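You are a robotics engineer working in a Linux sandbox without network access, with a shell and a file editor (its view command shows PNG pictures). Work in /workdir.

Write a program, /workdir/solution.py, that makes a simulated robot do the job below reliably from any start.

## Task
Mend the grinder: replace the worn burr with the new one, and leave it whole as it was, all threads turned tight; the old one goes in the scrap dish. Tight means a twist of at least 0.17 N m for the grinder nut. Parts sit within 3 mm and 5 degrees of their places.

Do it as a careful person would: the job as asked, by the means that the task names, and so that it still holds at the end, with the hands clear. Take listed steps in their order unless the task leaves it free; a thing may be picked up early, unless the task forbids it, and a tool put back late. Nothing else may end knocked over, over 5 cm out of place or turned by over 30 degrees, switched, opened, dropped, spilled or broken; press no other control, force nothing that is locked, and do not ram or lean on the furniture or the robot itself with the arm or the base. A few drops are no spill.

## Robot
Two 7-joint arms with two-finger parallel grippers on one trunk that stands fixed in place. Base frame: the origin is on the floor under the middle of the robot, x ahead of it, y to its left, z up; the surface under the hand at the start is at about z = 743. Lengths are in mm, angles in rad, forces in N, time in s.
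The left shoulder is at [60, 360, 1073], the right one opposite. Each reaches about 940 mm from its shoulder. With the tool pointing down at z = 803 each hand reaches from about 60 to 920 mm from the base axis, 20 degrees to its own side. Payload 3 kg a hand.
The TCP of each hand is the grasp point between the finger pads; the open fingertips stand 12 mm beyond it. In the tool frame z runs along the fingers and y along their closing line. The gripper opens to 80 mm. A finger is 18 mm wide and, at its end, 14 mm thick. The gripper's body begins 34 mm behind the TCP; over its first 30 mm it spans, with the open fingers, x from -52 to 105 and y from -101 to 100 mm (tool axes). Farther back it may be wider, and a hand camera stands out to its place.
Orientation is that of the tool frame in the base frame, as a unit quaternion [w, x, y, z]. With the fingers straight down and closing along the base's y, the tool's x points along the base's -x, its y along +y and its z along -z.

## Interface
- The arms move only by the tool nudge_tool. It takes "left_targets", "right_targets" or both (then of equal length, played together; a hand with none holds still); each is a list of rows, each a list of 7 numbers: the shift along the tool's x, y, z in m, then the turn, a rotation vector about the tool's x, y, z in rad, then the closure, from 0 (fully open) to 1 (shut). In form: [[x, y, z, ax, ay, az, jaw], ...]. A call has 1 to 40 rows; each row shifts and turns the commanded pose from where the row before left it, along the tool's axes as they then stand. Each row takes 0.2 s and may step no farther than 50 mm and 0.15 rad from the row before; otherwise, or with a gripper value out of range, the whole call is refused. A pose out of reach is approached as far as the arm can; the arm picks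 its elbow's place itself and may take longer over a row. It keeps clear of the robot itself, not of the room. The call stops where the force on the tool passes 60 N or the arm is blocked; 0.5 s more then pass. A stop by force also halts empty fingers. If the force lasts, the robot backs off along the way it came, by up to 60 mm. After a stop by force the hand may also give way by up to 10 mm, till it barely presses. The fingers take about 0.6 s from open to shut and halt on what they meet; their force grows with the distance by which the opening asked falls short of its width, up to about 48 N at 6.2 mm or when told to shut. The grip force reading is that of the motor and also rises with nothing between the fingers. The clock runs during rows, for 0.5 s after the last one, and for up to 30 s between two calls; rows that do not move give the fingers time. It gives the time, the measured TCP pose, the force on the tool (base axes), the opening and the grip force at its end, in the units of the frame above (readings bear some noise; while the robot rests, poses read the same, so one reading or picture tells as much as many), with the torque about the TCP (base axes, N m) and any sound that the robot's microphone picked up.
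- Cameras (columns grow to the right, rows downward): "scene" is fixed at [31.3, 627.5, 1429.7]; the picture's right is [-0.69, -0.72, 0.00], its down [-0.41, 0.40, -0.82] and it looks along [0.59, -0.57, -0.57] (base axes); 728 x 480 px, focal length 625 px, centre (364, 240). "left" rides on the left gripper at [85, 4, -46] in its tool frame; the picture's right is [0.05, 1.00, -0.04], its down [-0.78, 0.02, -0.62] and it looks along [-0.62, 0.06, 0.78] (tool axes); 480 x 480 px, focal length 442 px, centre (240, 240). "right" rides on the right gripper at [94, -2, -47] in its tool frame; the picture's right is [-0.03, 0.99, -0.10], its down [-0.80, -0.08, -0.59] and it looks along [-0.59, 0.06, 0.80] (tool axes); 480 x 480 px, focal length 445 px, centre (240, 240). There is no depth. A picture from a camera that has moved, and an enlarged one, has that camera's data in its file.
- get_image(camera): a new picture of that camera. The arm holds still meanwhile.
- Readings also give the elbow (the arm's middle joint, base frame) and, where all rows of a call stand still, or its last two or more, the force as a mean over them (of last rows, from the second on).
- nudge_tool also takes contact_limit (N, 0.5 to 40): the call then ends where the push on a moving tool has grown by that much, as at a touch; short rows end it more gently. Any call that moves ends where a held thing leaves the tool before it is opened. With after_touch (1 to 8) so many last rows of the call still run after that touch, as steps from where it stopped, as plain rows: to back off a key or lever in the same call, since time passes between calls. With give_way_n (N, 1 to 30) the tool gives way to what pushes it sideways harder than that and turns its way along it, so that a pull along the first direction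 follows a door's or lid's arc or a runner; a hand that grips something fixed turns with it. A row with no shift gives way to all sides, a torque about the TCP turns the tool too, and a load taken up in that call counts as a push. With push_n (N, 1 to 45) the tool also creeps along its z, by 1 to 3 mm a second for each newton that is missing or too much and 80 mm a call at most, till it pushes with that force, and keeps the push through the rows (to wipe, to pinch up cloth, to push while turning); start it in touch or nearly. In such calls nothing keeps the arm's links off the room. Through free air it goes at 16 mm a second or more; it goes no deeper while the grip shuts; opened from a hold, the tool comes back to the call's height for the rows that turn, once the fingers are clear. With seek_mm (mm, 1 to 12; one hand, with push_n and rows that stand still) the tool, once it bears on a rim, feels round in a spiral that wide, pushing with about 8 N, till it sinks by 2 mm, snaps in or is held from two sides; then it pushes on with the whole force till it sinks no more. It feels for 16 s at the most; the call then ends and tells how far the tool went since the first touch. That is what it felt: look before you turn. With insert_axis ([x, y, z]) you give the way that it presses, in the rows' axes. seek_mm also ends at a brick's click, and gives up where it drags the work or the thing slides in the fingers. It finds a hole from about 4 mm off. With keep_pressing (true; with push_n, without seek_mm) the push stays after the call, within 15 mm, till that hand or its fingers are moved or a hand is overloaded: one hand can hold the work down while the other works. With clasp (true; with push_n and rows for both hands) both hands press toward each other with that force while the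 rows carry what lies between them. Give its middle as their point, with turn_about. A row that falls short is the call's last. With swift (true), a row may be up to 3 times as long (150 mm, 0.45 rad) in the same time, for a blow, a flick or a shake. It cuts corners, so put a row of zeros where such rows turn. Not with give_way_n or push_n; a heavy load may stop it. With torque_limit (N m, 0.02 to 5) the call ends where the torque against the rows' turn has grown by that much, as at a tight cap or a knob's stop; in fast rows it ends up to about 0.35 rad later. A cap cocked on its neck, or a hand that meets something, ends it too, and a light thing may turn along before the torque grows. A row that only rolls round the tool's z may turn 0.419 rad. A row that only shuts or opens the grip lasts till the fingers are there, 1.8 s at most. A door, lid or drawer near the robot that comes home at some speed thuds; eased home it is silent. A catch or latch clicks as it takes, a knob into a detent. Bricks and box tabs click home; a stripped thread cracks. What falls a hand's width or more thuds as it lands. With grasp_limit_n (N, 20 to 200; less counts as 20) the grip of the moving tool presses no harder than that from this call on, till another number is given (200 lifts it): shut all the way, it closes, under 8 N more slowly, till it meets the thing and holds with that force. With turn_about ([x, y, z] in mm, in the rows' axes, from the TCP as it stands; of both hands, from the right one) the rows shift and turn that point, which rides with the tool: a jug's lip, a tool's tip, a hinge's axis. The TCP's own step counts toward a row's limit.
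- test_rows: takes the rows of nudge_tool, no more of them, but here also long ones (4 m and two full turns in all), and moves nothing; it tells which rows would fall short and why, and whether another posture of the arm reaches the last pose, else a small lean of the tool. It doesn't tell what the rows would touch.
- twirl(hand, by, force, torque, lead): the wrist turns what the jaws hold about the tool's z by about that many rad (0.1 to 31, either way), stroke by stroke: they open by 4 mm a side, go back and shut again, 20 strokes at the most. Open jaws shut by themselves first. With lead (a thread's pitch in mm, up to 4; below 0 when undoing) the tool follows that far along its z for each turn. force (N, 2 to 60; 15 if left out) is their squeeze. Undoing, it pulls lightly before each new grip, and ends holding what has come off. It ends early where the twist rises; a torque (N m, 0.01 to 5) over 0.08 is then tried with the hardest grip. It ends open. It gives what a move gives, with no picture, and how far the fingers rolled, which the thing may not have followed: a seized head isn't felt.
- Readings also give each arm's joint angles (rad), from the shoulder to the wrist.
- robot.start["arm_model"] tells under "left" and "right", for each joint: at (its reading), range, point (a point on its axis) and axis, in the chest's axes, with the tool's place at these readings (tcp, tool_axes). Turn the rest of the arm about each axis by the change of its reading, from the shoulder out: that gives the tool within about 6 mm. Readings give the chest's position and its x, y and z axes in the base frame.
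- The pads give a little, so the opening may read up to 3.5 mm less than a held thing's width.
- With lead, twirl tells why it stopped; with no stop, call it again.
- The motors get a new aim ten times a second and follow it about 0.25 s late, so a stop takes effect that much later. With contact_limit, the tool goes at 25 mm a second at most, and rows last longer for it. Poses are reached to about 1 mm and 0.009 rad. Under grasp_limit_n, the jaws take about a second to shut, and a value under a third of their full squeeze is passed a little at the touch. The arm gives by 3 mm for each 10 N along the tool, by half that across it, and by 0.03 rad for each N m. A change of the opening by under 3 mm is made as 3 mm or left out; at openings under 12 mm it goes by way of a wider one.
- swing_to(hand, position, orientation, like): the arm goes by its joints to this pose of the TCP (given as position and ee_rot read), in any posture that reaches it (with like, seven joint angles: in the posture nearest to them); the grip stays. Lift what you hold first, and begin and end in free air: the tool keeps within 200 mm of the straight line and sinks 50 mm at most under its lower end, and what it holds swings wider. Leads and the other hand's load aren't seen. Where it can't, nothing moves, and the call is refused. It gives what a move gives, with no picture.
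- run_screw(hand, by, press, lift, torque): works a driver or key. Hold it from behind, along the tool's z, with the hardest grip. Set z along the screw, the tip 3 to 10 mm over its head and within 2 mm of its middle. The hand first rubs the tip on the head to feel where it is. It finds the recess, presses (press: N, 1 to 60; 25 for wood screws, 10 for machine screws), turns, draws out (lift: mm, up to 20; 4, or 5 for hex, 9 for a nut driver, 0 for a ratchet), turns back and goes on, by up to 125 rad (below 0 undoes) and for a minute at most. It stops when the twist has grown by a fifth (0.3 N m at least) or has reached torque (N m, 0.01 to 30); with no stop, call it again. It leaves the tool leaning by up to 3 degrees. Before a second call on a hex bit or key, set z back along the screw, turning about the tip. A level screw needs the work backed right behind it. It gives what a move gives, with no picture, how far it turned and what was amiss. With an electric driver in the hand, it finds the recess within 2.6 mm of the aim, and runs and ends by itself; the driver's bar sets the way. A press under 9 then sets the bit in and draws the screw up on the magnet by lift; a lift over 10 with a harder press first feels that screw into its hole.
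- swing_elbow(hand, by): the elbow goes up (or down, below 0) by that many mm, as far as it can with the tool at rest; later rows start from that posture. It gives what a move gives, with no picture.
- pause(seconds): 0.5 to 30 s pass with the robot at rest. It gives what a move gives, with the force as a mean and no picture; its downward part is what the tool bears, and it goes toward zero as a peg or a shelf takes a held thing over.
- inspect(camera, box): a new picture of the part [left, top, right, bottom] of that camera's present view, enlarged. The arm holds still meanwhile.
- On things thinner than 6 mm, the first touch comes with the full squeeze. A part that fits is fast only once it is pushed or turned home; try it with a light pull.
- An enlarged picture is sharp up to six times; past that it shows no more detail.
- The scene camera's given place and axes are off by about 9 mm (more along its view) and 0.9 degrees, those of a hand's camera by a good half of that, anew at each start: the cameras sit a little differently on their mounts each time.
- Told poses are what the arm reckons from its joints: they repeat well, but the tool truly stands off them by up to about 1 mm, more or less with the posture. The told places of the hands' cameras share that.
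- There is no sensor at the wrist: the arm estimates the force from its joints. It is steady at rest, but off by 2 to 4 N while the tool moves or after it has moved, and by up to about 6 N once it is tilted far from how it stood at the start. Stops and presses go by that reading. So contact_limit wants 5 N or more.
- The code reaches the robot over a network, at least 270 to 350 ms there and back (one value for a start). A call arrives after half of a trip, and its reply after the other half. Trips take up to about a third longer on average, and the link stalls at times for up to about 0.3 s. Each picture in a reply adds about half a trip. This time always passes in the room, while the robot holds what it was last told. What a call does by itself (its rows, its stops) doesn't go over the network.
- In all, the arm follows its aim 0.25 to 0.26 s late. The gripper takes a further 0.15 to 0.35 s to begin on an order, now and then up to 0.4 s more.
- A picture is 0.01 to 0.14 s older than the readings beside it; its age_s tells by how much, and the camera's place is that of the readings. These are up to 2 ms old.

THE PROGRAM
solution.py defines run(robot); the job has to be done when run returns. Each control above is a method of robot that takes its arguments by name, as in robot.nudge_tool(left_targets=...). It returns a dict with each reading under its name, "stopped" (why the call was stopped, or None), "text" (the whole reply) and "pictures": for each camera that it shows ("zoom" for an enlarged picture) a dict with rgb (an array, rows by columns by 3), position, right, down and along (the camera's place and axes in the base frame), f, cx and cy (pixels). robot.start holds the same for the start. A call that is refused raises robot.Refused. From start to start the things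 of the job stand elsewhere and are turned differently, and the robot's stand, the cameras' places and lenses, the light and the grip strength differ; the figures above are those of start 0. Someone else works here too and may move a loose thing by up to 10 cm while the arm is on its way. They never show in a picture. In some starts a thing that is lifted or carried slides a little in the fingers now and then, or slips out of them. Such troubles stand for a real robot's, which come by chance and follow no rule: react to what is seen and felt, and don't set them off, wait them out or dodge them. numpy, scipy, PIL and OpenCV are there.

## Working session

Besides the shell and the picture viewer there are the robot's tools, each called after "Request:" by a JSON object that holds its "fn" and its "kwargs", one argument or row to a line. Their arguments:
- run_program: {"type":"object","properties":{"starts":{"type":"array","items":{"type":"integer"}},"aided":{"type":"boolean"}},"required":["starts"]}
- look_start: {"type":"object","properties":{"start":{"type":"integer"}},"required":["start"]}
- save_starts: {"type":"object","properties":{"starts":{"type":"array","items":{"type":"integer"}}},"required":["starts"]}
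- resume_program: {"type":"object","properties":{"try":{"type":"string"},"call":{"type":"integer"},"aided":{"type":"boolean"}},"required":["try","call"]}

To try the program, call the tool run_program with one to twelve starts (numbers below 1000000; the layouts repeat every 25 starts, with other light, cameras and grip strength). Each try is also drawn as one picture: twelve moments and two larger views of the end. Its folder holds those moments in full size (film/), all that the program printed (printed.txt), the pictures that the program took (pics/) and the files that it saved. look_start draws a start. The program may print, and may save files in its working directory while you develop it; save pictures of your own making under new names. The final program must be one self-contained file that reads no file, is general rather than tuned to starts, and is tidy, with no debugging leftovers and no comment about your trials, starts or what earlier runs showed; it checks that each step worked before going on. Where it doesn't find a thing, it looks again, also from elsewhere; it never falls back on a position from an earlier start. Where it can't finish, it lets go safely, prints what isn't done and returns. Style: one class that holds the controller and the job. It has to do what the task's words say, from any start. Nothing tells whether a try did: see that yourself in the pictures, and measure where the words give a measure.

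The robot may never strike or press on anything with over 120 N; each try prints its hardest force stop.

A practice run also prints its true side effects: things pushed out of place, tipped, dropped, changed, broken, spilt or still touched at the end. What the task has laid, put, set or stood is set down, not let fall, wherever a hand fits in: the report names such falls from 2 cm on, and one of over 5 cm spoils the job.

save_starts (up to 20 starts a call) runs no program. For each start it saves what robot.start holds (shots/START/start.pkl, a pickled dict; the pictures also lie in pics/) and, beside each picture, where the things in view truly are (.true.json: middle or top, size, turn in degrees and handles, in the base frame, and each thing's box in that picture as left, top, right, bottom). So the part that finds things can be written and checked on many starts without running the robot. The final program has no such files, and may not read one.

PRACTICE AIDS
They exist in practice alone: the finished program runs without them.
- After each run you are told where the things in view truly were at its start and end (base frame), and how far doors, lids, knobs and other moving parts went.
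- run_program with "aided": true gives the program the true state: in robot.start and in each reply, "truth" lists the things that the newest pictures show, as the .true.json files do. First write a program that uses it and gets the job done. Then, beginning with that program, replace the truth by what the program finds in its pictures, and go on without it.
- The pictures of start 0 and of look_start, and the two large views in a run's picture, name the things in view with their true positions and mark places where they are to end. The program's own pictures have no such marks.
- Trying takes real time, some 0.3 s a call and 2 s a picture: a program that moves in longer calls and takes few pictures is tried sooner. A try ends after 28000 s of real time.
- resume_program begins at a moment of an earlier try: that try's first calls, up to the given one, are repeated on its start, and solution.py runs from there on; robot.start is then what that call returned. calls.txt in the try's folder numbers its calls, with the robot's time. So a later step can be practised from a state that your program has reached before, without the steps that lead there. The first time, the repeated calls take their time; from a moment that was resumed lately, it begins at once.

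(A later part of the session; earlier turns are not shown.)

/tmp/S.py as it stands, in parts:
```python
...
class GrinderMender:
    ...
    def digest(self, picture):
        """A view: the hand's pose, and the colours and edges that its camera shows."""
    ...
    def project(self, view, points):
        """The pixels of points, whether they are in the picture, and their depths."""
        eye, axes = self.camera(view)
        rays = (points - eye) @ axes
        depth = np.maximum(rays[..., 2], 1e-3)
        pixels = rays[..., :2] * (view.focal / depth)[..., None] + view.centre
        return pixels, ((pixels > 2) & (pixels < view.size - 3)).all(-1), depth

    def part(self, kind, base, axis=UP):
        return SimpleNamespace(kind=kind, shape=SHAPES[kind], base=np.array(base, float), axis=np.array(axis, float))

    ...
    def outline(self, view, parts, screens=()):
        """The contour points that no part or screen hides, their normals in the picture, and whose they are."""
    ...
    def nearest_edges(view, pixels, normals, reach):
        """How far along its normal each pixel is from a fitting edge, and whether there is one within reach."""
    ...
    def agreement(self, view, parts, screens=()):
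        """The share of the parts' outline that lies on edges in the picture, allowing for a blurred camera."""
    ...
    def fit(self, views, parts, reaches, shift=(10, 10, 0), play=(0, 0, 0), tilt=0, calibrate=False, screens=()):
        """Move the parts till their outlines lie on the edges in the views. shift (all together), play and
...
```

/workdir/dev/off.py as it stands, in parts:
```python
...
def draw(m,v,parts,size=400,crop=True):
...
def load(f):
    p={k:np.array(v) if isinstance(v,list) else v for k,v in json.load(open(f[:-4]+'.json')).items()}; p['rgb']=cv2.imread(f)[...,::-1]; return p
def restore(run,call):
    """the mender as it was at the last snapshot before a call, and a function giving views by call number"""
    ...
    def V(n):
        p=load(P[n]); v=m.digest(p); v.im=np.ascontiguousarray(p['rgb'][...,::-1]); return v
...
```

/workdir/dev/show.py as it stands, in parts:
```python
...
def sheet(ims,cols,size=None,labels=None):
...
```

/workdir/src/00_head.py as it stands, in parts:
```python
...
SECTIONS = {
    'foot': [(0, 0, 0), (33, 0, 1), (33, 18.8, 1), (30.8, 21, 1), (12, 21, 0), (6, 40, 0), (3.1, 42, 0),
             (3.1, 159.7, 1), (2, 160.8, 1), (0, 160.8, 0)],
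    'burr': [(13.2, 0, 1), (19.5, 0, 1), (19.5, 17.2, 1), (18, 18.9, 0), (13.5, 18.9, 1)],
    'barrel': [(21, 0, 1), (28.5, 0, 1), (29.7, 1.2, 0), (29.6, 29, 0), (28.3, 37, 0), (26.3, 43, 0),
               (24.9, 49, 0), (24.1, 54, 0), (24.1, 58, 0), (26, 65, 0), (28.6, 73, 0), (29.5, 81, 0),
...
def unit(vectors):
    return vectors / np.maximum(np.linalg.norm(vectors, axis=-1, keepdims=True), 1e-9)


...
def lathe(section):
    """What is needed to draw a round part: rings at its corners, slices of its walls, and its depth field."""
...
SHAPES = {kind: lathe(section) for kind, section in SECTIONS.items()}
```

```bash
cd /workdir && cat > dev/fl.py <<'E'
import sys; sys.path.insert(0,'/workdir/dev')
from off import *
def unpack(p):
    p=dict(p); p['rgb']=cv2.imdecode(p['rgb'],1)[...,::-1]; return p
def entries():
    for s in (37,49,50,51,52,53,54,56):
        D=pickle.load(open(f'/workdir/data/flip/{s}/flip.pkl','rb'))
        for i,e in enumerate(D): yield s,i,e
def views(s,e,zoom=False):
    m,_=restore(f'/workdir/data/flip/{s}',e['call']); V=[]
    for pz in e['pics']:
        p=unpack(pz[zoom]); v=m.digest(p); v.im=np.ascontiguousarray(p['rgb'][...,::-1]); v.p=p; V.append(v)
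    return m,V
if __name__=='__main__':
    for s,i,e in entries(): print(s,i,e['name'],np.round(e['axis'],2),round(e['truth']['tilt']),len(e['pics']), unpack(e['pics'][0][1])['rgb'].shape)
E
python dev/fl.py; cat dev/show.py; cat dev/tail.py
```

```text
37 0 new burr [-0.01 -0.03  1.  ] 0 3 (480, 480, 3)
37 1 new burr [ 0.34 -0.94 -0.  ] 90 3 (480, 480, 3)
37 2 new burr [ 0. -0. -1.] 162 3 (480, 480, 3)
37 3 nut [-0.  0.  1.] 0 3 (480, 480, 3)
37 4 nut [-0.35 -0.94  0.  ] 88 3 (480, 480, 3)
37 5 nut [-0.64  0.77  0.  ] 88 3 (480, 480, 3)
37 6 nut [-0.63  0.77  0.  ] 88 3 (480, 480, 3)
37 7 head [0. 0. 1.] 0 3 (480, 480, 3)
37 8 head [ 0.59 -0.8  -0.  ] 90 3 (480, 480, 3)
37 9 head [ 0. -0. -1.] 180 3 (480, 480, 3)
37 10 barrel [0. 0. 1.] 0 3 (480, 480, 3)
37 11 barrel [-0.98  0.19  0.  ] 90 3 (480, 480, 3)
37 12 barrel [-0.98  0.19 -0.  ] 90 3 (480, 480, 3)
37 13 barrel [-0.98  0.2  -0.  ] 90 3 (480, 480, 3)
49 0 new burr [-0.02 -0.01  1.  ] 0 3 (480, 480, 3)
49 1 new burr [ 0.32 -0.95 -0.  ] 90 3 (480, 480, 3)
49 2 new burr [-0.  0. -1.] 180 3 (480, 480, 3)
49 3 new burr [-0.33  0.95  0.  ] 90 3 (480, 480, 3)
49 4 new burr [ 0. -0.  1.] 0 3 (480, 480, 3)
49 5 nut [0. 0. 1.] 0 3 (480, 480, 3)
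49 6 nut [-0.13 -0.99  0.  ] 88 3 (480, 480, 3)
49 7 nut [-0.53  0.84  0.  ] 88 3 (480, 480, 3)
49 8 nut [-0.53  0.84  0.  ] 88 3 (480, 480, 3)
49 9 head [0. 0. 1.] 0 3 (480, 480, 3)
49 10 head [ 0.91 -0.41  0.  ] 90 3 (480, 480, 3)
49 11 head [ 0. -0. -1.] 180 3 (480, 480, 3)
49 12 barrel [0. 0. 1.] 0 3 (480, 480, 3)
49 13 barrel [-0.91  0.42  0.  ] 90 3 (480, 480, 3)
49 14 barrel [-0.91  0.42 -0.  ] 90 3 (480, 480, 3)
50 0 new burr [-0.01 -0.03  1.  ] 0 3 (480, 480, 3)
50 1 new burr [-0.06 -1.    0.  ] 90 3 (480, 480, 3)
50 2 new burr [ 0.  0. -1.] 180 3 (480, 480, 3)
50 3 new burr [-0.56  0.83  0.  ] 90 3 (480, 480, 3)
50 4 new burr [-0. -0.  1.] 0 3 (480, 480, 3)
50 5 nut [0. 0. 1.] 0 3 (480, 480, 3)
50 6 nut [-0.31 -0.95  0.  ] 88 3 (480, 480, 3)
50 7 nut [-0.32  0.95  0.  ] 88 3 (480, 480, 3)
50 8 nut [-0.32  0.95 -0.  ] 88 3 (480, 480, 3)
50 9 head [0. 0. 1.] 0 3 (480, 480, 3)
50 10 head [-0.98  0.2  -0.  ] 90 3 (480, 480, 3)
50 11 head [ 0.  0. -1.] 178 3 (480, 480, 3)
50 12 barrel [-0.  0.  1.] 0 3 (480, 480, 3)
50 13 barrel [-0.95 -0.32 -0.  ] 90 3 (480, 480, 3)
50 14 barrel [-0.96 -0.28 -0.  ] 90 3 (480, 480, 3)
50 15 barrel [-0.96 -0.28 -0.  ] 90 3 (480, 480, 3)
51 0 new burr [-0.02 -0.02  1.  ] 0 3 (480, 480, 3)
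51 1 new burr [-0.27 -0.96  0.  ] 90 3 (480, 480, 3)
51 2 new burr [-0.27 -0.96  0.  ] 90 3 (480, 480, 3)
51 3 new burr [-0.27 -0.96  0.  ] 90 3 (480, 480, 3)
51 4 nut [-0.  0.  1.] 0 3 (480, 480, 3)
51 5 nut [-0.03  0.01 -1.  ] 83 3 (480, 480, 3)
51 6 head [0. 0. 1.] 0 3 (480, 480, 3)
51 7 head [-1.    0.07 -0.  ] 90 3 (480, 480, 3)
51 8 head [-0. -0. -1.] 178 3 (480, 480, 3)
51 9 barrel [-0.  0.  1.] 0 3 (480, 480, 3)
51 10 barrel [-0.99 -0.13 -0.  ] 90 3 (480, 480, 3)
51 11 barrel [-0.99 -0.13 -0.  ] 90 3 (480, 480, 3)
51 12 barrel [-0.99 -0.13  0.  ] 90 3 (480, 480, 3)
52 0 new burr [-0.03 -0.02  1.  ] 0 3 (480, 480, 3)
52 1 new burr [-0.76 -0.65  0.  ] 90 3 (480, 480, 3)
52 2 new burr [-0.  0. -1.] 171 3 (480, 480, 3)
52 3 new burr [0.17 0.99 0.  ] 90 3 (480, 480, 3)
52 4 new burr [-0. -0.  1.] 0 3 (480, 480, 3)
52 5 nut [0. 0. 1.] 0 3 (480, 480, 3)
52 6 nut [-0.08 -1.   -0.  ] 90 3 (480, 480, 3)
52 7 nut [-0.03 -1.   -0.02] 88 3 (480, 480, 3)
53 0 new burr [-0.04 -0.03  1.  ] 0 3 (480, 480, 3)
53 1 nut [0. 0. 1.] 0 3 (480, 480, 3)
53 2 head [-0. -0.  1.] 0 3 (480, 480, 3)
53 3 barrel [0. 0. 1.] 0 3 (480, 480, 3)
54 0 new burr [-0.02 -0.02  1.  ] 0 3 (480, 480, 3)
54 1 new burr [-0.97  0.25  0.  ] 90 3 (480, 480, 3)
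54 2 new burr [-0.97  0.24  0.  ] 90 3 (480, 480, 3)
54 3 new burr [-0.97  0.24  0.  ] 90 3 (480, 480, 3)
54 4 new burr [-0. -0.  1.] 0 3 (480, 480, 3)
54 5 nut [ 0. -0.  1.] 0 3 (480, 480, 3)
54 6 nut [-0.05  0.03 -1.  ] 180 3 (480, 480, 3)
54 7 head [0. 0. 1.] 0 3 (480, 480, 3)
54 8 head [-0.73 -0.69 -0.  ] 90 3 (480, 480, 3)
54 9 head [-0.94 -0.33 -0.  ] 90 3 (480, 480, 3)
54 10 head [-0.94 -0.33  0.  ] 90 3 (480, 480, 3)
54 11 barrel [0. 0. 1.] 0 3 (480, 480, 3)
54 12 barrel [-0.97  0.23 -0.  ] 90 3 (480, 480, 3)
54 13 barrel [-0.98  0.19  0.  ] 90 3 (480, 480, 3)
54 14 barrel [-0.99  0.15  0.  ] 90 3 (480, 480, 3)
56 0 new burr [-0.02 -0.02  1.  ] 0 3 (480, 480, 3)
56 1 nut [0. 0. 1.] 0 3 (480, 480, 3)
56 2 nut [-0.36 -0.93  0.  ] 88 3 (480, 480, 3)
56 3 nut [-0.36 -0.93  0.  ] 88 3 (480, 480, 3)
56 4 nut [-0.36 -0.93  0.  ] 88 3 (480, 480, 3)
56 5 head [0. 0. 1.] 0 3 (480, 480, 3)
56 6 head [-0.46 -0.89 -0.  ] 90 3 (480, 480, 3)
56 7 head [ 0.  0. -1.] 179 3 (480, 480, 3)
56 8 barrel [-0.  0.  1.] 0 3 (480, 480, 3)
56 9 barrel [-0.96  0.29 -0.  ] 90 3 (480, 480, 3)
56 10 barrel [-0.96  0.29 -0.  ] 90 3 (480, 480, 3)
56 11 barrel [-0.96  0.29 -0.  ] 90 3 (480, 480, 3)
import sys,pickle,cv2,numpy as np
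def sheet(ims,cols,size=None,labels=None):
    out=[]
    for k,im in enumerate(ims):
        if im.ndim==2: im=cv2.cvtColor(im,cv2.COLOR_GRAY2BGR)
        if size:
            z=size/max(im.shape[:2]); im=cv2.resize(im,None,fx=z,fy=z,interpolation=cv2.INTER_AREA if z<1 else cv2.INTER_CUBIC)
        im=im.copy()
        if labels: cv2.putText(im,str(labels[k]),(3,14),0,.45,(0,255,255),1)
        out.append(im)
    h=max(i.shape[0] for i in out); w=max(i.shape[1] for i in out)
    W=np.zeros((h*((len(out)+cols-1)//cols),w*cols,3),np.uint8)
    for k,im in enumerate(out): W[k//cols*h:k//cols*h+im.shape[0],k%cols*w:k%cols*w+im.shape[1]]=im
    return W
if __name__=='__main__':
    d=pickle.load(open(sys.argv[1],'rb')); idx=eval(sys.argv[2]); L=d['log']
    cv2.imwrite('/tmp/m.png',sheet([cv2.imdecode(L[i]['pic']['rgb'],1) for i in idx],int(sys.argv[3]),int(sys.argv[4]),[f"{i} {L[i]['tag']}" for i in idx]))

# ======================================================================= development hooks
import pickle, time, traceback, sys, copy
TRUE = {'foot': 'grinder foot', 'barrel': 'grinder barrel', 'head': 'grinder head', 'nut': 'grinder nut', 'worn burr': 'worn burr', 'new burr': 'burr'}
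np.set_printoptions(suppress=True, linewidth=250, precision=1, floatmode='fixed')
class Spy:
    def __init__(s, robot): s._r = robot; s.start = robot.start; s.Refused = robot.Refused; s.n = 0; s.m = None; s.T = {}; s.t = 0; s.take(robot.start)
    def take(s, r):
        s.t = r.get('time_s', s.t)
        for t in r.get('truth') or []:
            o = s.T.get(t['name']); s.T[t['name']] = t
            if s.m and o and 'centre' in t and 'leaf' not in t['name'] and (np.abs(np.subtract(o['centre'], t['centre'])).max() > 1.5 or abs(o['tilt'] - t['tilt']) > 2):
                s.m.log('    TRUE', t['name'], t['centre'], 'tilt', t['tilt'], 'yaw', t['yaw'])
    def __getattr__(s, name):
        def call(**kw):
            r = getattr(s._r, name)(**kw); s.n += 1; s.take(r); return r
        return call
class Dev(GrinderMender):
    def __init__(s, robot):
        s.f = open('log.txt', 'w'); spy = Spy(robot); super().__init__(spy); spy.m = s; s.saves = {}
    def log(s, *a): print(f'#{s.robot.n} {s.robot.t:.0f}s', *a, file=s.f, flush=True)
    def nudge(s, h, rows, **o):
        who = [f.name for f in traceback.extract_stack()[-5:-1] if f.name != 'wrap']
        try: return super().nudge(h, rows, **o)
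        finally:
            r = s.state; p = s.measured(h)[0]
            extra = [l[:150] for l in r['text'].split('\n') if not l.startswith(('left_', 'right_', 'time_s', 'chest')) and l != r['stopped'] and 'joints allow' not in l]
            s.log('      .', '>'.join(who[-2:]), h[0], len(rows), p - UP * s.table, (s.here(h)[3:] / DEG).round().astype(int), 'e', p - s.aim[h][0], 'F', np.array(r[h + '_ft_force']), 'Tz', r[h + '_ft_torque'][2], 'op', r[h + '_opening'], 'J', np.array(r[h + '_joint angles']), 'STOP ' + r['stopped'][:90] if r['stopped'] else '', *extra)
    def err(s, name):
        t = s.robot.T.get(TRUE[name]); p = s.things.get(name)
        if p is None: return f'{name}: none'
        return f"{name} {s.middle(p)} tilt {np.degrees(np.arccos(np.clip(p.axis[2],-1,1))):.0f}" + (f" err {s.middle(p) - t['centre']} truetilt {t['tilt']}" if t else '')
    def agreement(s, *a):
        r = super().agreement(*a); s.last = max(getattr(s, 'last', 0), r); return r
    def spot(s, view, parts, *a, **k):
        s.last = 0; ok = super().spot(view, parts, *a, **k)
        s.log('    spot', ok, round(s.last, 2), ' | '.join(s.err(n) for n, p in s.things.items() if any(p is q for q in (parts[0], parts[-1])))); return ok
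    def turn_down(s, *a):
        r = super().turn_down(*a); T = s.robot.T
        s.log('    twist', r, 'left', s.state['left_ft_force'][2], *[T[n]['yaw'] for n in ('grinder nut', 'grinder foot') if n in T]); return r
    def in_reach(s, path, hand='right'):
        ok = super().in_reach(path, hand)
        if not ok: s.log('    not in reach', hand, path[-1][:3], path[-1][3:] / DEG)
        return ok
    def snapshot(s):
        s.saves[s.robot.n] = copy.deepcopy({k: v for k, v in vars(s).items() if k not in ('robot', 'f', 'saves', 'state') and not callable(v)})
def hook(name):
    fn = getattr(GrinderMender, name)
    def wrap(s, *a, **k):
        label = [x for x in a if isinstance(x, str)]
        if name in ('prepare', 'lay_aside', 'scrap', 'put_on'): s.snapshot(); s.log('==', name, *label)
        try: r = fn(s, *a, **k)
        except Exception as e: s.log('  !!', name, *label, repr(e), '' if type(e) in (LookupError, RuntimeError) else traceback.format_exc()); raise
        s.log('  ', name, *label, '->', s.err(label[0]) if name in ('find', 'confirm') else r if isinstance(r, (bool, list)) else ''); return r
    wrap.__name__ = name; setattr(Dev, name, wrap)
for _n in 'prepare lay_aside scrap put_on tighten calibrate find confirm hunt pick set_down slide_on steady unscrew screw_on recover spot_dishes find_stack make_room'.split(): hook(_n)
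def run(robot):
    m = Dev(robot); t0 = time.time()
    try:
        if 'RESUME' in globals(): RESUME(m)
        else: m.mend()
    except Exception: m.log(traceback.format_exc()); print(traceback.format_exc()[-600:])
    finally:
        m.log('END scale', m.scale, 'table', m.table, 'eye', m.eye_at - m.mount[0], 'real', time.time() - t0); m.snapshot()
        pickle.dump(dict(saves=m.saves, start=robot.start), open('state.pkl', 'wb'))
```

```bash
cd /workdir && cat > /tmp/a.py <<'E'
import sys; sys.path.insert(0,'/workdir/dev')
from fl import *
ims=[];L=[]
for s,i,e in entries():
    if (s,i) in [(49,0),(49,2),(49,1),(50,4),(50,2),(52,2)]:
        for k in range(3): ims.append(cv2.imdecode(e['pics'][k][1]['rgb'],1)); L.append(f"{s}/{i} tilt {e['truth']['tilt']}")
cv2.imwrite('/tmp/m.png',sheet(ims,6,260,L))
E
python /tmp/a.py
```

```text
(no output)
```

View /tmp/m.png

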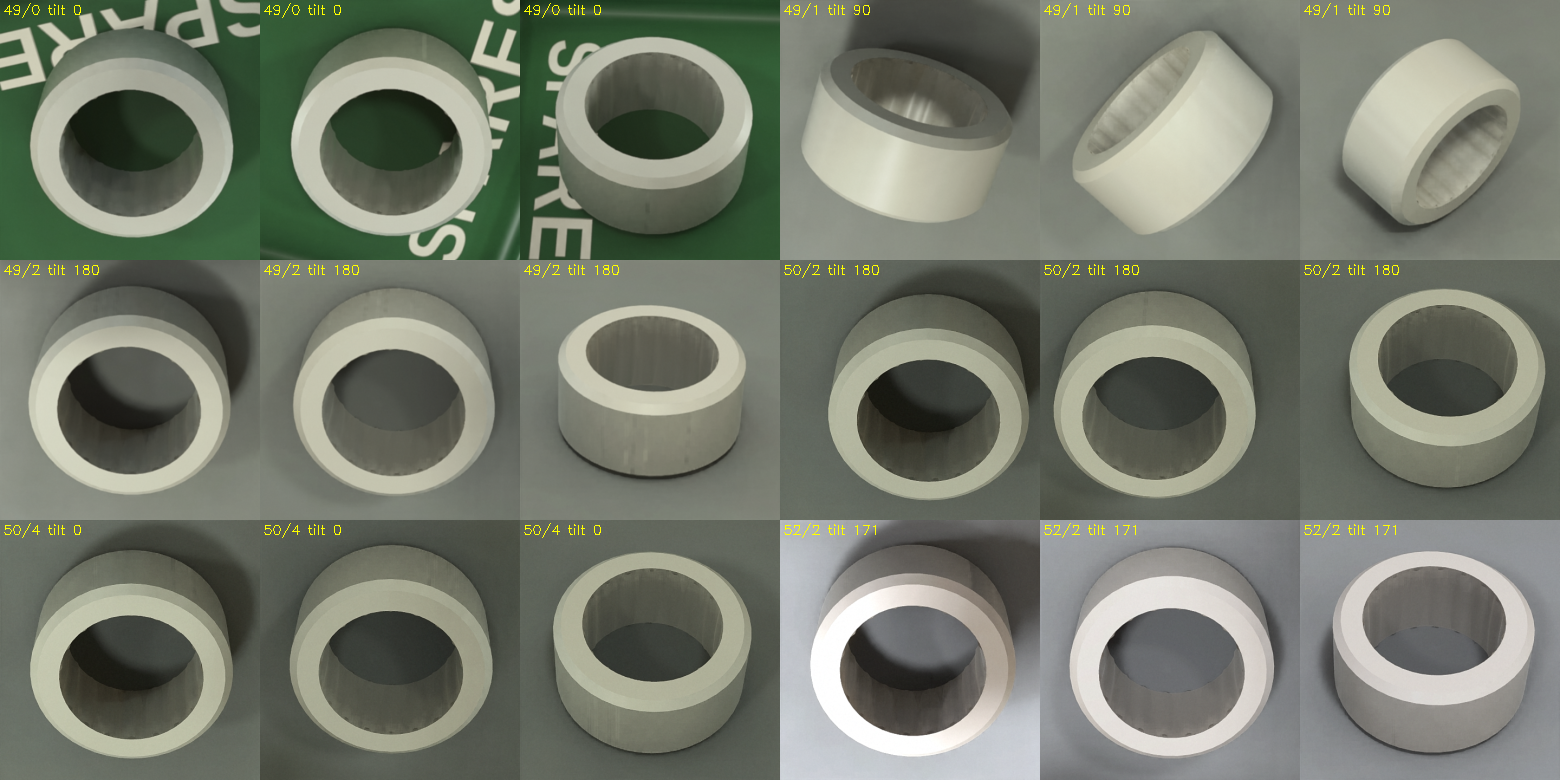

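```bash
cd /workdir && cat > /tmp/a.py <<'E'
import sys; sys.path.insert(0,'/workdir/dev')
from fl import *
ims=[];L=[]
want=eval(sys.argv[1])
E={(s,i):e for s,i,e in entries()}
for s,i in want:
    e=E[s,i]
    for k in range(3): ims.append(cv2.imdecode(e['pics'][k][1]['rgb'],1)); L.append(f"{s}/{i} tilt {e['truth']['tilt']}")
    print(e['truth'])
cv2.imwrite('/tmp/m.png',sheet(ims,6,260,L))
E
python /tmp/a.py "[(54,5),(54,6),(49,6),(49,7),(49,9),(49,11),(49,10),(37,9)]"
```

```text
{'name': 'grinder nut', 'centre': [640.0, -310.0, 757.0], 'size': [23.0, 23.0, 15.0], 'yaw': -3.0, 'tilt': 0, 'foot_top_z': [749.0, 765.0]}
{'name': 'grinder nut', 'centre': [720.0, -537.0, 757.0], 'size': [23.0, 23.0, 15.0], 'yaw': 68.0, 'tilt': 180, 'foot_top_z': [749.0, 765.0]}
{'name': 'grinder nut', 'centre': [703.0, -222.0, 742.0], 'size': [23.0, 23.0, 15.0], 'yaw': -11.0, 'tilt': 88, 'foot_top_z': [730.0, 753.0]}
{'name': 'grinder nut', 'centre': [703.0, -224.0, 742.0], 'size': [23.0, 23.0, 15.0], 'yaw': -150.0, 'tilt': 88, 'foot_top_z': [730.0, 753.0]}
{'name': 'grinder head', 'centre': [520.0, -310.0, 751.0], 'size': [57.0, 57.0, 42.0], 'yaw': -135.0, 'tilt': 0, 'foot_top_z': [730.0, 772.0]}
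{'name': 'grinder head', 'centre': [517.0, -311.0, 751.0], 'size': [57.0, 57.0, 42.0], 'yaw': 174.0, 'tilt': 180, 'foot_top_z': [730.0, 772.0]}
{'name': 'grinder head', 'centre': [520.0, -312.0, 759.0], 'size': [57.0, 57.0, 42.0], 'yaw': -115.0, 'tilt': 90, 'foot_top_z': [719.0, 799.0]}
{'name': 'grinder head', 'centre': [637.0, -190.0, 759.0], 'size': [58.0, 58.0, 42.0], 'yaw': -160.0, 'tilt': 180, 'foot_top_z': [738.0, 780.0]}
```

View /tmp/m.png

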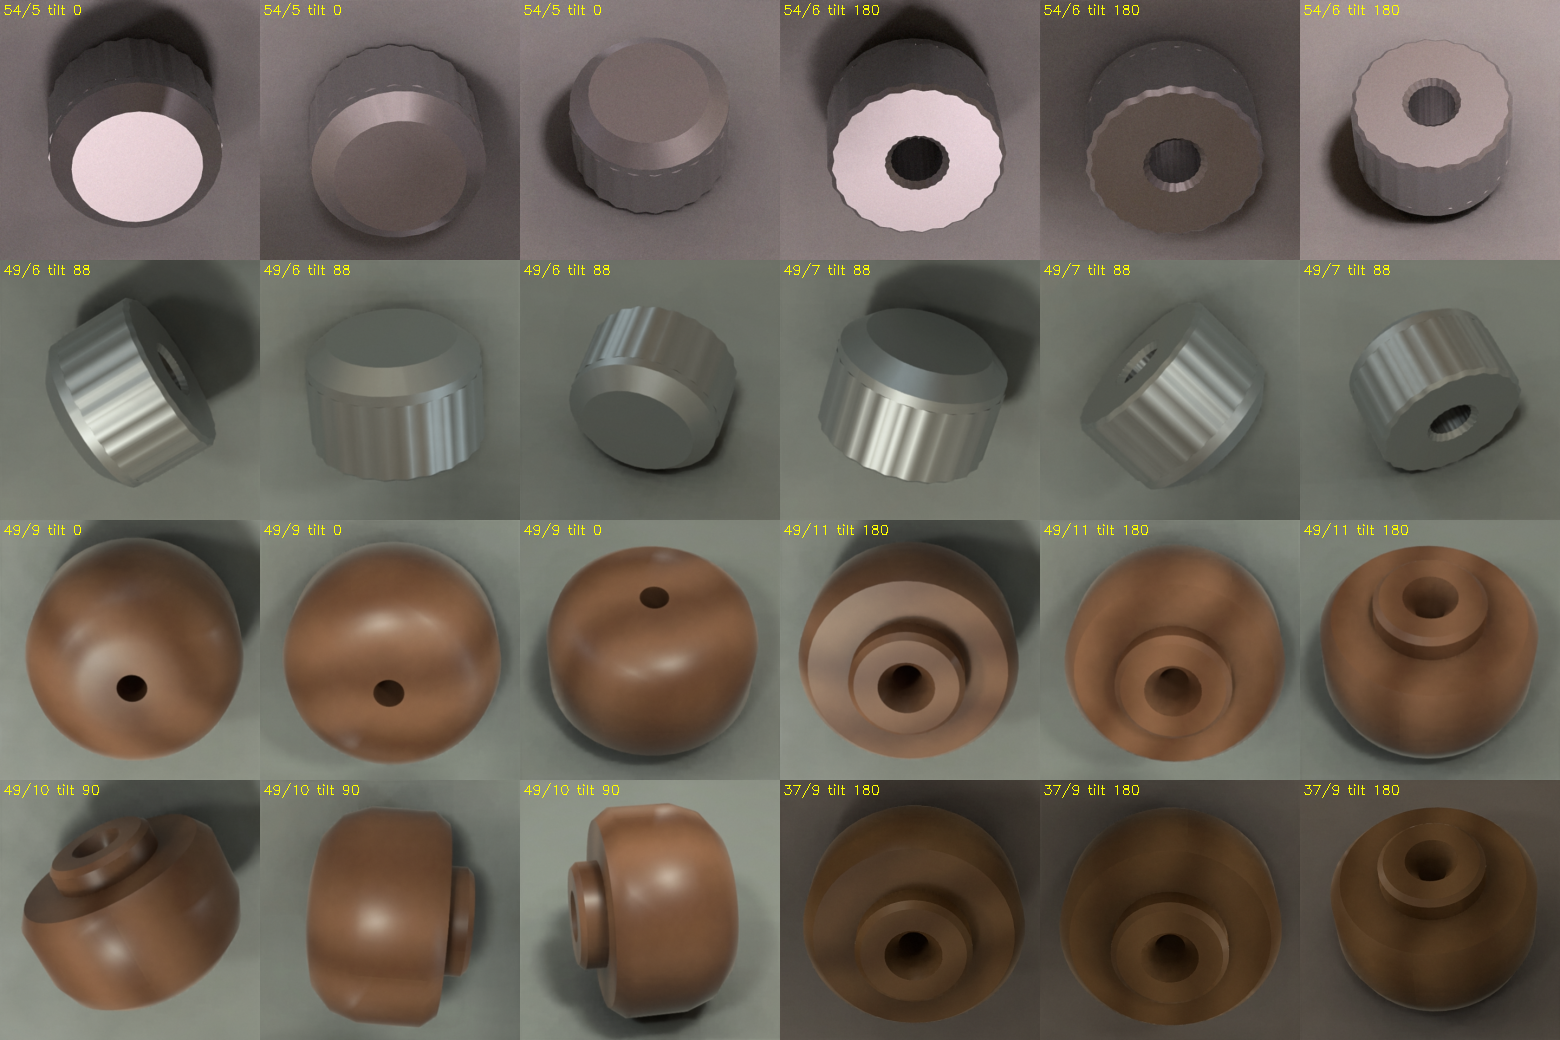

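```bash
cd /workdir && cat > /tmp/a.py <<'E'
import sys; sys.path.insert(0,'/workdir/dev')
from fl import *
ims=[];L=[]
want=eval(sys.argv[1])
E={(s,i):e for s,i,e in entries()}
for s,i in want:
    e=E[s,i]; m,V=views(s,e,True); _,N=views(s,e,False)
    p=m.part(e['name'].split()[-1],e['base'],e['axis'])
    m.fit(N,[p],[6,4,3,2,2],shift=(10,10,5),tilt=.2)
    for v,n in zip(V,N): v.error=n.error
    m.fit(V,[p],[12,9,6,4,4,3],shift=(10,10,5),tilt=.2)
    for v in V: ims.append(draw(m,v,[p],390)); L.append(f"{s}/{i} {m.agreement(v,[p])*m.sharpness:.2f} f{v.focal:.0f} {np.round(v.error,1)}")
cv2.imwrite('/tmp/m.png',sheet(ims,int(sys.argv[2]),None,L))
E
python /tmp/a.py "[(49,11),(49,10),(54,6),(49,6)]" 4
```

```text
(no output)
```

View /tmp/m.png

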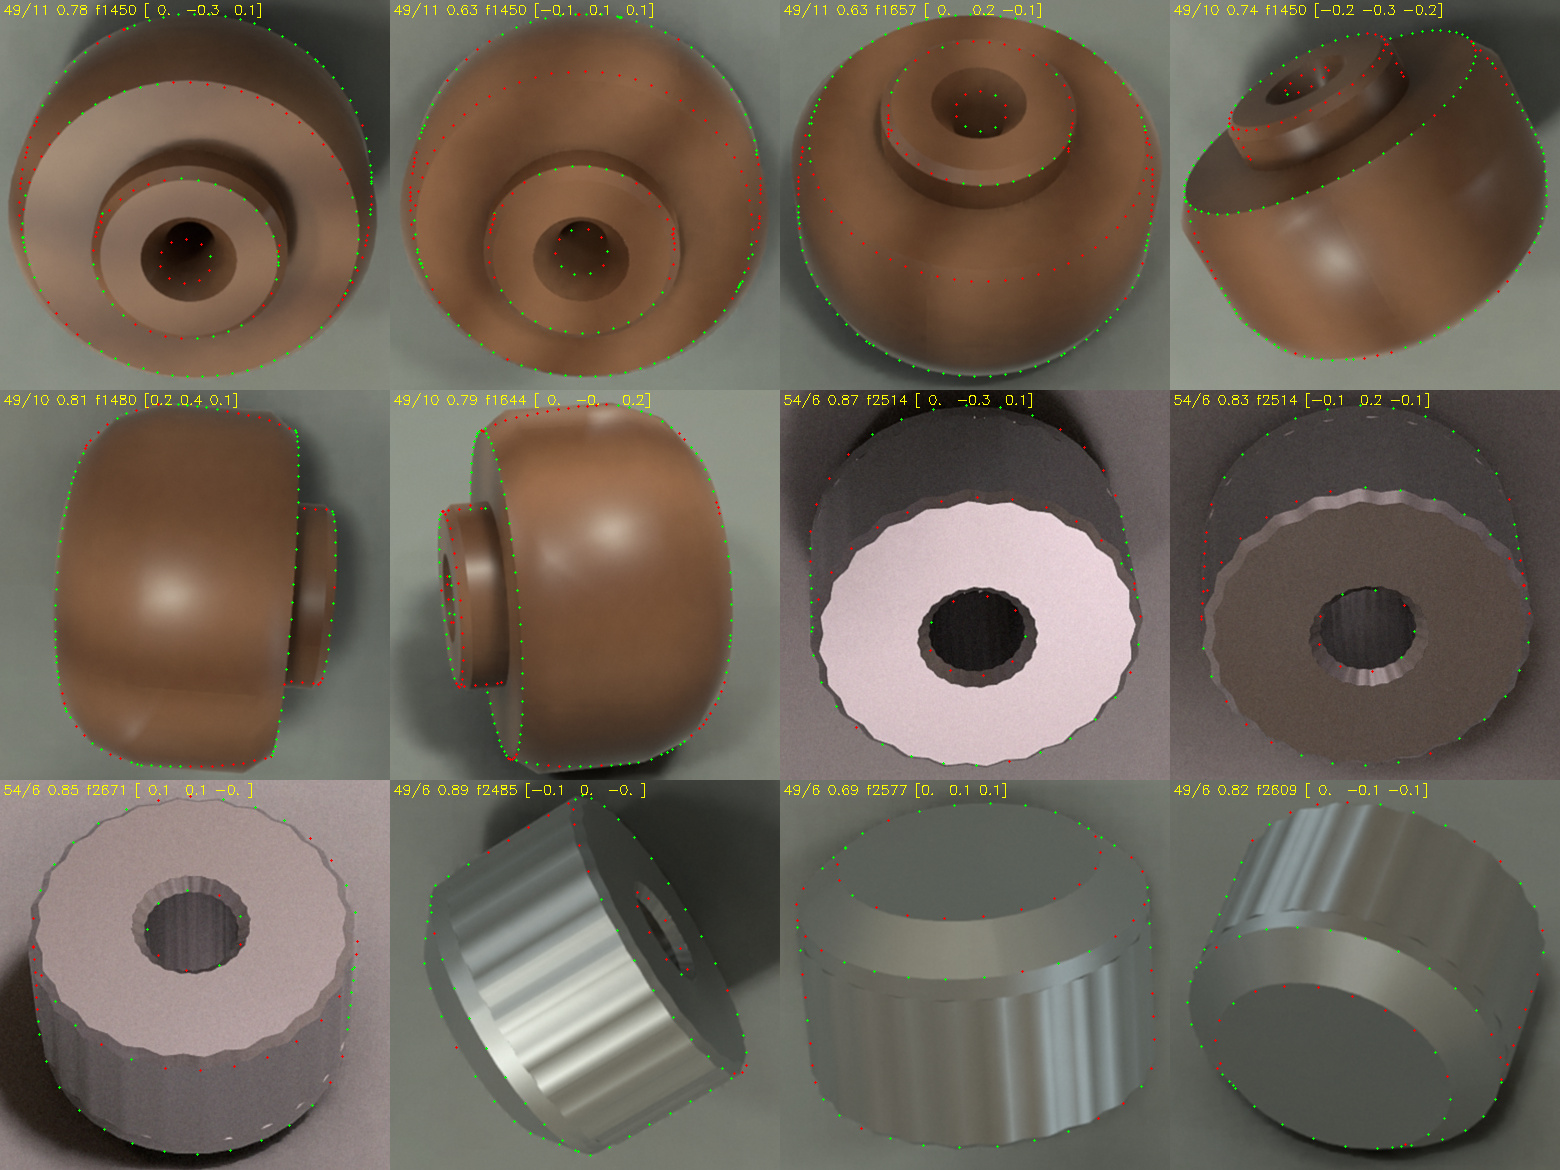

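```bash
cd /workdir && cat > dev/sec.py <<'E'
import sys; sys.path.insert(0,'/workdir/dev')
from fl import *
kind=sys.argv[1]
if len(sys.argv)>2: S.SECTIONS[kind]=eval(sys.argv[2]); S.SHAPES[kind]=S.lathe(S.SECTIONS[kind])
R={}; A=[]
for s,i,e in entries():
    if e['name'].split()[-1]!=kind or s==53 or (s,i) in [(51,5),(52,7),(52,6)]: continue
    m,V=views(s,e,True); _,N=views(s,e,False)
    p=m.part(kind,e['base'],e['axis'])
    m.fit(N,[p],[6,4,3,2,2],shift=(10,10,5),tilt=.2)
    for v,n in zip(V,N): v.error=n.error
    m.fit(V,[p],[12,9,6,6,6,6],shift=(10,10,5),tilt=.2)
    for v in V:
        P,n,_=m.outline(v,[p]); uv,ins,d=m.project(v,P); k=v.focal/np.median(d)
        mi,f=m.nearest_edges(v,uv[ins],n[ins],round(1.2*k)); P=P[ins][f]; n=n[ins][f]; mi=mi[f]/k
        o=(P-p.base)/m.scale; z=o@p.axis; rad=o-z[:,None]*p.axis; r=np.linalg.norm(rad,axis=1)
        uv0=m.project(v,P)[0]
        dr=((m.project(v,P+S.unit(rad))[0]-uv0)*n).sum(1)/k; dz=((m.project(v,P+p.axis)[0]-uv0)*n).sum(1)/k
        for a in zip(r,z,dr,dz,mi): R.setdefault((round(a[1],1),round(a[0],1)),[]).append(a[2:])
        A.append(m.agreement(v,[p])*m.sharpness)
print('agreement',np.mean(A))
for (z,r),a in sorted(R.items()):
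    a=np.array(a)
    if len(a)<12: continue
    x=np.zeros(2)
    for _ in range(20):
        w=1/(1+((a[:,2]-a[:,:2]@x)/.25)**2); x=np.linalg.solve(a[:,:2].T*w@a[:,:2]+np.eye(2)*.03*len(a),a[:,:2].T@(w*a[:,2]))
    print(f'r {r:5.1f} z {z:5.1f} n {len(a):4d} -> {r+x[0]:5.1f} {z+x[1]:5.1f}  ({x[0]:+.2f} {x[1]:+.2f})')
E
python dev/sec.py head "[(7.3, 0, 1), (13.7, 0, 1), (14.9,1.3,0),(14.9, 7, 0), (26.2, 7, 1), (28.6, 12, 0), (28.6, 17, 0), (28.6, 22, 0),(28.6, 28, 0), (27.9, 31.5, 0), (26.6, 34.5, 0), (24.5, 37.3, 0), (21.6, 39.6, 0), (17, 41.2, 0),(12, 42, 0), (3.9, 42.3, 1),(3.9,7,0)]"; python dev/sec.py head | head -1;  python dev/sec.py nut "[(0, 10, 0), (4.1, 10, 0), (4.1, 0, 1), (11.6, 0, 1), (11.8, 12.5, 1), (8.6, 15.3, 1), (0, 15.3, 0)]"; python dev/sec.py nut | head -1
```

```text
agreement 0.878990406253696
r   7.3 z  -0.0 n  350 ->   7.3  -0.1  (-0.04 -0.12)
r  13.7 z   0.0 n  777 ->  13.4  -0.1  (-0.28 -0.15)
r  14.3 z   0.7 n   16 ->  14.2   0.8  (-0.13 +0.12)
r  14.9 z   1.3 n  263 ->  14.9   1.4  (-0.04 +0.10)
r  14.9 z   2.2 n   26 ->  14.9   2.2  (-0.02 -0.00)
r  14.9 z   2.3 n   18 ->  14.8   2.3  (-0.06 +0.00)
r  14.9 z   4.1 n   21 ->  14.8   4.1  (-0.06 -0.00)
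r  14.9 z   4.2 n   24 ->  14.8   4.2  (-0.09 +0.00)
r  14.9 z   6.0 n   13 ->  14.9   6.0  (-0.01 -0.00)
r  14.9 z   6.1 n   23 ->  14.8   6.1  (-0.11 -0.00)
r   3.9 z   7.0 n   31 ->   3.5   6.9  (-0.36 -0.05)
r  14.9 z   7.0 n   13 ->  14.9   7.0  (-0.03 +0.02)
r  26.2 z   7.0 n 1632 ->  26.1   7.0  (-0.11 +0.04)
r  26.6 z   7.8 n   88 ->  26.7   7.8  (+0.06 -0.03)
r  27.4 z   9.5 n   90 ->  27.6   9.4  (+0.20 -0.10)
r  28.2 z  11.2 n   88 ->  28.5  11.1  (+0.25 -0.12)
r  28.6 z  12.0 n  816 ->  28.8  12.0  (+0.16 +0.02)
r  28.6 z  12.8 n  114 ->  28.8  12.8  (+0.24 +0.00)
r  28.6 z  14.5 n  114 ->  28.8  14.5  (+0.22 +0.00)
r  28.6 z  16.2 n  114 ->  28.8  16.2  (+0.22 +0.00)
r  28.6 z  17.8 n  114 ->  28.8  17.8  (+0.22 +0.00)
r  28.6 z  19.5 n  114 ->  28.8  19.5  (+0.21 +0.00)
r  28.6 z  21.2 n  114 ->  28.8  21.2  (+0.20 -0.00)
r  28.6 z  23.0 n  114 ->  28.8  23.0  (+0.21 -0.00)
r  28.6 z  25.0 n  114 ->  28.8  25.0  (+0.19 -0.00)
r  28.6 z  27.0 n  113 ->  28.8  27.0  (+0.20 -0.00)
r  28.6 z  28.0 n  287 ->  28.7  28.0  (+0.10 +0.00)
r  28.4 z  28.9 n  114 ->  28.5  28.9  (+0.05 +0.01)
r  28.1 z  30.6 n  114 ->  28.0  30.6  (-0.06 -0.01)
r  27.9 z  31.5 n  407 ->  27.8  31.4  (-0.11 -0.06)
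r  27.6 z  32.2 n   51 ->  27.5  32.1  (-0.13 -0.06)
r  27.6 z  32.3 n   43 ->  27.5  32.3  (-0.11 -0.05)
r  26.9 z  33.7 n   51 ->  26.8  33.7  (-0.07 -0.03)
r  26.9 z  33.8 n   43 ->  26.9  33.8  (-0.04 -0.01)
r  26.6 z  34.5 n  392 ->  26.7  34.5  (+0.05 +0.02)
r  26.1 z  35.2 n   76 ->  26.1  35.2  (+0.02 +0.02)
r  25.0 z  36.6 n   76 ->  24.9  36.5  (-0.13 -0.09)
r  24.5 z  37.3 n  236 ->  24.5  37.1  (-0.01 -0.16)
r  23.8 z  37.9 n   50 ->  23.6  37.6  (-0.21 -0.27)
r  22.3 z  39.0 n   50 ->  22.1  38.8  (-0.15 -0.19)
r  21.6 z  39.6 n  224 ->  21.5  39.7  (-0.14 +0.07)
r  20.8 z  39.9 n   34 ->  20.9  40.1  (+0.05 +0.15)
r  19.3 z  40.4 n   34 ->  19.3  40.5  (+0.04 +0.12)
r  17.8 z  40.9 n   34 ->  17.8  40.9  (+0.01 +0.04)
r  17.0 z  41.2 n  139 ->  17.0  41.2  (+0.01 -0.01)
r  16.2 z  41.3 n   14 ->  16.2  41.3  (-0.00 -0.01)
r  14.5 z  41.6 n   14 ->  14.5  41.7  (+0.02 +0.10)
r  12.8 z  41.9 n   14 ->  12.8  42.1  (+0.03 +0.18)
r  12.0 z  42.0 n   69 ->  12.0  42.2  (+0.03 +0.17)
r   3.9 z  42.3 n  330 ->   3.8  42.3  (-0.06 -0.03)
agreement 0.8287813512921899
agreement 0.8320048578320817
r   4.1 z  -0.0 n  209 ->   4.1  -0.3  (-0.03 -0.27)
r  11.6 z  -0.0 n 1032 ->  11.6   0.0  (+0.03 +0.05)
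r  11.6 z   0.9 n  115 ->  11.8   0.9  (+0.19 -0.00)
r  11.6 z   2.7 n  115 ->  11.8   2.7  (+0.20 -0.00)
r  11.7 z   4.5 n  117 ->  11.9   4.5  (+0.17 -0.00)
r  11.7 z   6.2 n   63 ->  11.9   6.2  (+0.15 -0.00)
r  11.7 z   6.3 n   53 ->  11.8   6.3  (+0.11 -0.00)
r  11.7 z   8.0 n  113 ->  11.8   8.0  (+0.08 -0.00)
r  11.8 z   9.8 n  113 ->  11.8   9.8  (+0.02 -0.00)
r  11.8 z  11.6 n  109 ->  11.8  11.6  (-0.05 +0.00)
r  11.8 z  12.5 n 1187 ->  11.7  12.5  (-0.05 +0.01)
r  11.3 z  13.0 n   66 ->  11.3  13.0  (+0.01 +0.01)
r  10.2 z  13.9 n   72 ->  10.2  13.9  (+0.01 +0.01)
r   9.1 z  14.8 n   68 ->   9.1  14.8  (+0.03 +0.03)
r   8.6 z  15.3 n  897 ->   8.8  15.2  (+0.20 -0.13)
agreement 0.8502727202133061
```

```bash
cd /workdir && python dev/sec.py head "[(7.3,0,1),(13.4,0,1),(14.9,1.5,0),(14.9,7,0),(26.1,7,1),(28.8,11.8,0),(28.8,27.5,0),(27.8,31.4,0),(26.7,34.5,0),(21.5,39.7,0),(17,41.2,0),(12,42.2,0),(3.9,42.3,1),(3.9,7,0)]" | head -1; python dev/sec.py barrel | awk 'NR==1 || $6>100 || NR%3==0'; python dev/sec.py burr | head -1;  python dev/sec.py burr "[(13.4,0,1),(17.8,0,0),(19.5,1.6,1),(19.5,17.2,1),(17.8,18.8,0),(13.4,18.8,1)]"; python /tmp/a.py "[(49,13),(50,13),(37,11),(54,12)]" 4
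```

```text
agreement 0.907830945409205
agreement 0.8455704553469195
r  28.5 z   0.0 n 1167 ->  28.4   0.1  (-0.07 +0.07)
r  29.1 z   0.6 n  102 ->  29.1   0.6  (+0.01 -0.01)
r  29.7 z   1.2 n 1149 ->  29.8   1.1  (+0.05 -0.05)
r  29.7 z   2.2 n  137 ->  29.7   2.2  (+0.04 +0.00)
r  29.7 z   4.2 n  138 ->  29.8   4.2  (+0.05 +0.00)
r  29.7 z   6.2 n  137 ->  29.8   6.2  (+0.07 +0.00)
r  29.7 z   8.2 n   77 ->  29.8   8.2  (+0.10 +0.00)
r  29.7 z  10.1 n  137 ->  29.8  10.1  (+0.10 +0.00)
r  29.7 z  12.1 n  138 ->  29.8  12.1  (+0.13 +0.00)
r  29.7 z  14.1 n  138 ->  29.9  14.1  (+0.16 +0.00)
r  29.6 z  16.1 n  138 ->  29.8  16.1  (+0.19 +0.00)
r  29.6 z  18.1 n  138 ->  29.8  18.1  (+0.20 +0.00)
r  29.6 z  20.1 n  138 ->  29.8  20.1  (+0.19 +0.00)
r  29.6 z  24.0 n  138 ->  29.8  24.0  (+0.20 +0.00)
r  29.6 z  26.0 n  138 ->  29.8  26.0  (+0.20 +0.00)
r  29.6 z  28.0 n  138 ->  29.8  28.0  (+0.16 +0.00)
r  29.6 z  29.0 n  174 ->  29.7  29.0  (+0.07 +0.01)
r  29.5 z  29.8 n  138 ->  29.7  29.8  (+0.17 +0.03)
r  29.2 z  31.4 n  138 ->  29.5  31.4  (+0.25 +0.04)
r  28.9 z  33.0 n   49 ->  29.1  33.0  (+0.20 +0.03)
r  28.7 z  34.6 n  134 ->  28.9  34.6  (+0.20 +0.03)
r  28.4 z  36.2 n  131 ->  28.5  36.2  (+0.12 +0.02)
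r  28.1 z  37.7 n   20 ->  28.2  37.7  (+0.07 +0.02)
r  27.5 z  39.2 n   27 ->  27.6  39.2  (+0.12 +0.04)
r  27.6 z  39.3 n   38 ->  27.7  39.3  (+0.14 +0.05)
r  27.0 z  40.8 n   28 ->  27.2  40.9  (+0.16 +0.05)
r  26.6 z  42.2 n   31 ->  26.9  42.3  (+0.26 +0.09)
r  26.3 z  43.0 n   33 ->  26.6  43.1  (+0.27 +0.08)
r  25.8 z  45.2 n   61 ->  26.0  45.3  (+0.23 +0.05)
r  25.4 z  46.8 n   67 ->  25.6  46.9  (+0.25 +0.06)
r  24.8 z  49.8 n  114 ->  25.1  49.9  (+0.34 +0.06)
r  24.5 z  51.5 n  113 ->  24.9  51.6  (+0.39 +0.06)
r  24.2 z  53.2 n  110 ->  24.7  53.3  (+0.47 +0.08)
r  24.1 z  54.0 n   59 ->  24.7  54.0  (+0.61 +0.04)
r  24.1 z  55.0 n  114 ->  24.7  55.0  (+0.57 +0.00)
r  24.1 z  57.0 n  104 ->  24.7  57.0  (+0.65 -0.00)
r  24.1 z  58.0 n   91 ->  24.6  58.0  (+0.48 -0.00)
r  24.3 z  58.9 n  138 ->  24.7  58.8  (+0.39 -0.11)
r  24.8 z  60.6 n  138 ->  25.2  60.5  (+0.42 -0.11)
r  25.3 z  62.4 n  138 ->  25.7  62.3  (+0.41 -0.11)
r  25.8 z  64.1 n  134 ->  26.2  64.0  (+0.42 -0.11)
r  26.3 z  65.8 n  137 ->  26.7  65.7  (+0.39 -0.13)
r  26.8 z  67.4 n  138 ->  27.2  67.3  (+0.36 -0.12)
r  27.3 z  69.0 n  138 ->  27.6  68.9  (+0.32 -0.11)
r  27.8 z  70.6 n  138 ->  28.1  70.5  (+0.30 -0.10)
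r  28.3 z  72.2 n  137 ->  28.5  72.1  (+0.20 -0.07)
r  28.6 z  73.0 n  179 ->  28.8  73.0  (+0.17 +0.01)
r  28.7 z  73.8 n  137 ->  29.0  73.8  (+0.30 -0.03)
r  28.9 z  75.4 n  138 ->  29.3  75.4  (+0.40 -0.05)
r  29.1 z  77.0 n   56 ->  29.5  77.0  (+0.40 -0.04)
r  29.2 z  78.6 n  138 ->  29.6  78.6  (+0.40 -0.05)
r  29.4 z  80.2 n  137 ->  29.8  80.2  (+0.37 -0.04)
r  29.5 z  81.0 n   51 ->  29.8  81.0  (+0.28 -0.03)
r  29.5 z  81.9 n  137 ->  29.8  81.9  (+0.29 -0.01)
r  29.6 z  83.6 n  138 ->  29.8  83.6  (+0.24 -0.01)
r  29.7 z  85.3 n  138 ->  29.9  85.3  (+0.17 -0.01)
r  29.7 z  87.1 n   33 ->  29.8  87.1  (+0.15 -0.01)
r  29.8 z  88.8 n  138 ->  29.8  88.8  (+0.02 -0.00)
r  29.9 z  90.5 n  138 ->  29.9  90.5  (-0.02 +0.00)
r  30.0 z  92.2 n  137 ->  29.9  92.2  (-0.08 +0.00)
r  30.0 z  93.1 n 2377 ->  29.9  93.1  (-0.09 +0.04)
r  29.5 z  93.6 n   63 ->  29.4  93.5  (-0.07 -0.07)
r  15.3 z  93.7 n 1187 ->  15.4  93.7  (+0.07 -0.00)
r  28.4 z  94.7 n   43 ->  28.3  94.6  (-0.07 -0.07)
r  17.0 z  95.3 n 2197 ->  17.0  95.3  (-0.05 -0.01)
r  27.9 z  95.3 n 3951 ->  27.9  95.3  (-0.01 -0.04)
agreement 0.7806745045998793
agreement 0.8790409926854746
r  13.4 z  -0.0 n 1217 ->  13.7   0.1  (+0.32 +0.07)
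r  17.8 z  -0.0 n  560 ->  17.8   0.0  (-0.03 +0.00)
r  18.2 z   0.4 n   80 ->  18.2   0.4  (+0.00 -0.00)
r  19.1 z   1.2 n   76 ->  19.1   1.2  (+0.00 -0.00)
r  19.5 z   1.6 n 2115 ->  19.5   1.6  (+0.02 +0.03)
r  19.5 z   2.6 n  164 ->  19.5   2.6  (+0.04 -0.00)
r  19.5 z   4.5 n  163 ->  19.5   4.5  (+0.04 +0.00)
r  19.5 z   6.5 n  165 ->  19.5   6.5  (+0.04 -0.00)
r  19.5 z   8.4 n  164 ->  19.5   8.4  (+0.04 -0.00)
r  19.5 z  10.4 n  166 ->  19.5  10.4  (+0.03 -0.00)
r  19.5 z  12.3 n  165 ->  19.5  12.3  (+0.01 -0.00)
r  19.5 z  14.3 n  164 ->  19.5  14.3  (+0.02 -0.00)
r  19.5 z  16.2 n  161 ->  19.5  16.2  (+0.04 -0.00)
r  19.5 z  17.2 n 2748 ->  19.5  17.2  (+0.00 -0.03)
r  19.1 z  17.6 n   88 ->  19.1  17.6  (+0.01 +0.01)
r  18.2 z  18.4 n   86 ->  18.2  18.4  (+0.02 +0.02)
r  13.4 z  18.8 n 2092 ->  13.7  18.7  (+0.32 -0.08)
r  17.8 z  18.8 n  673 ->  17.8  18.8  (+0.04 -0.04)
```

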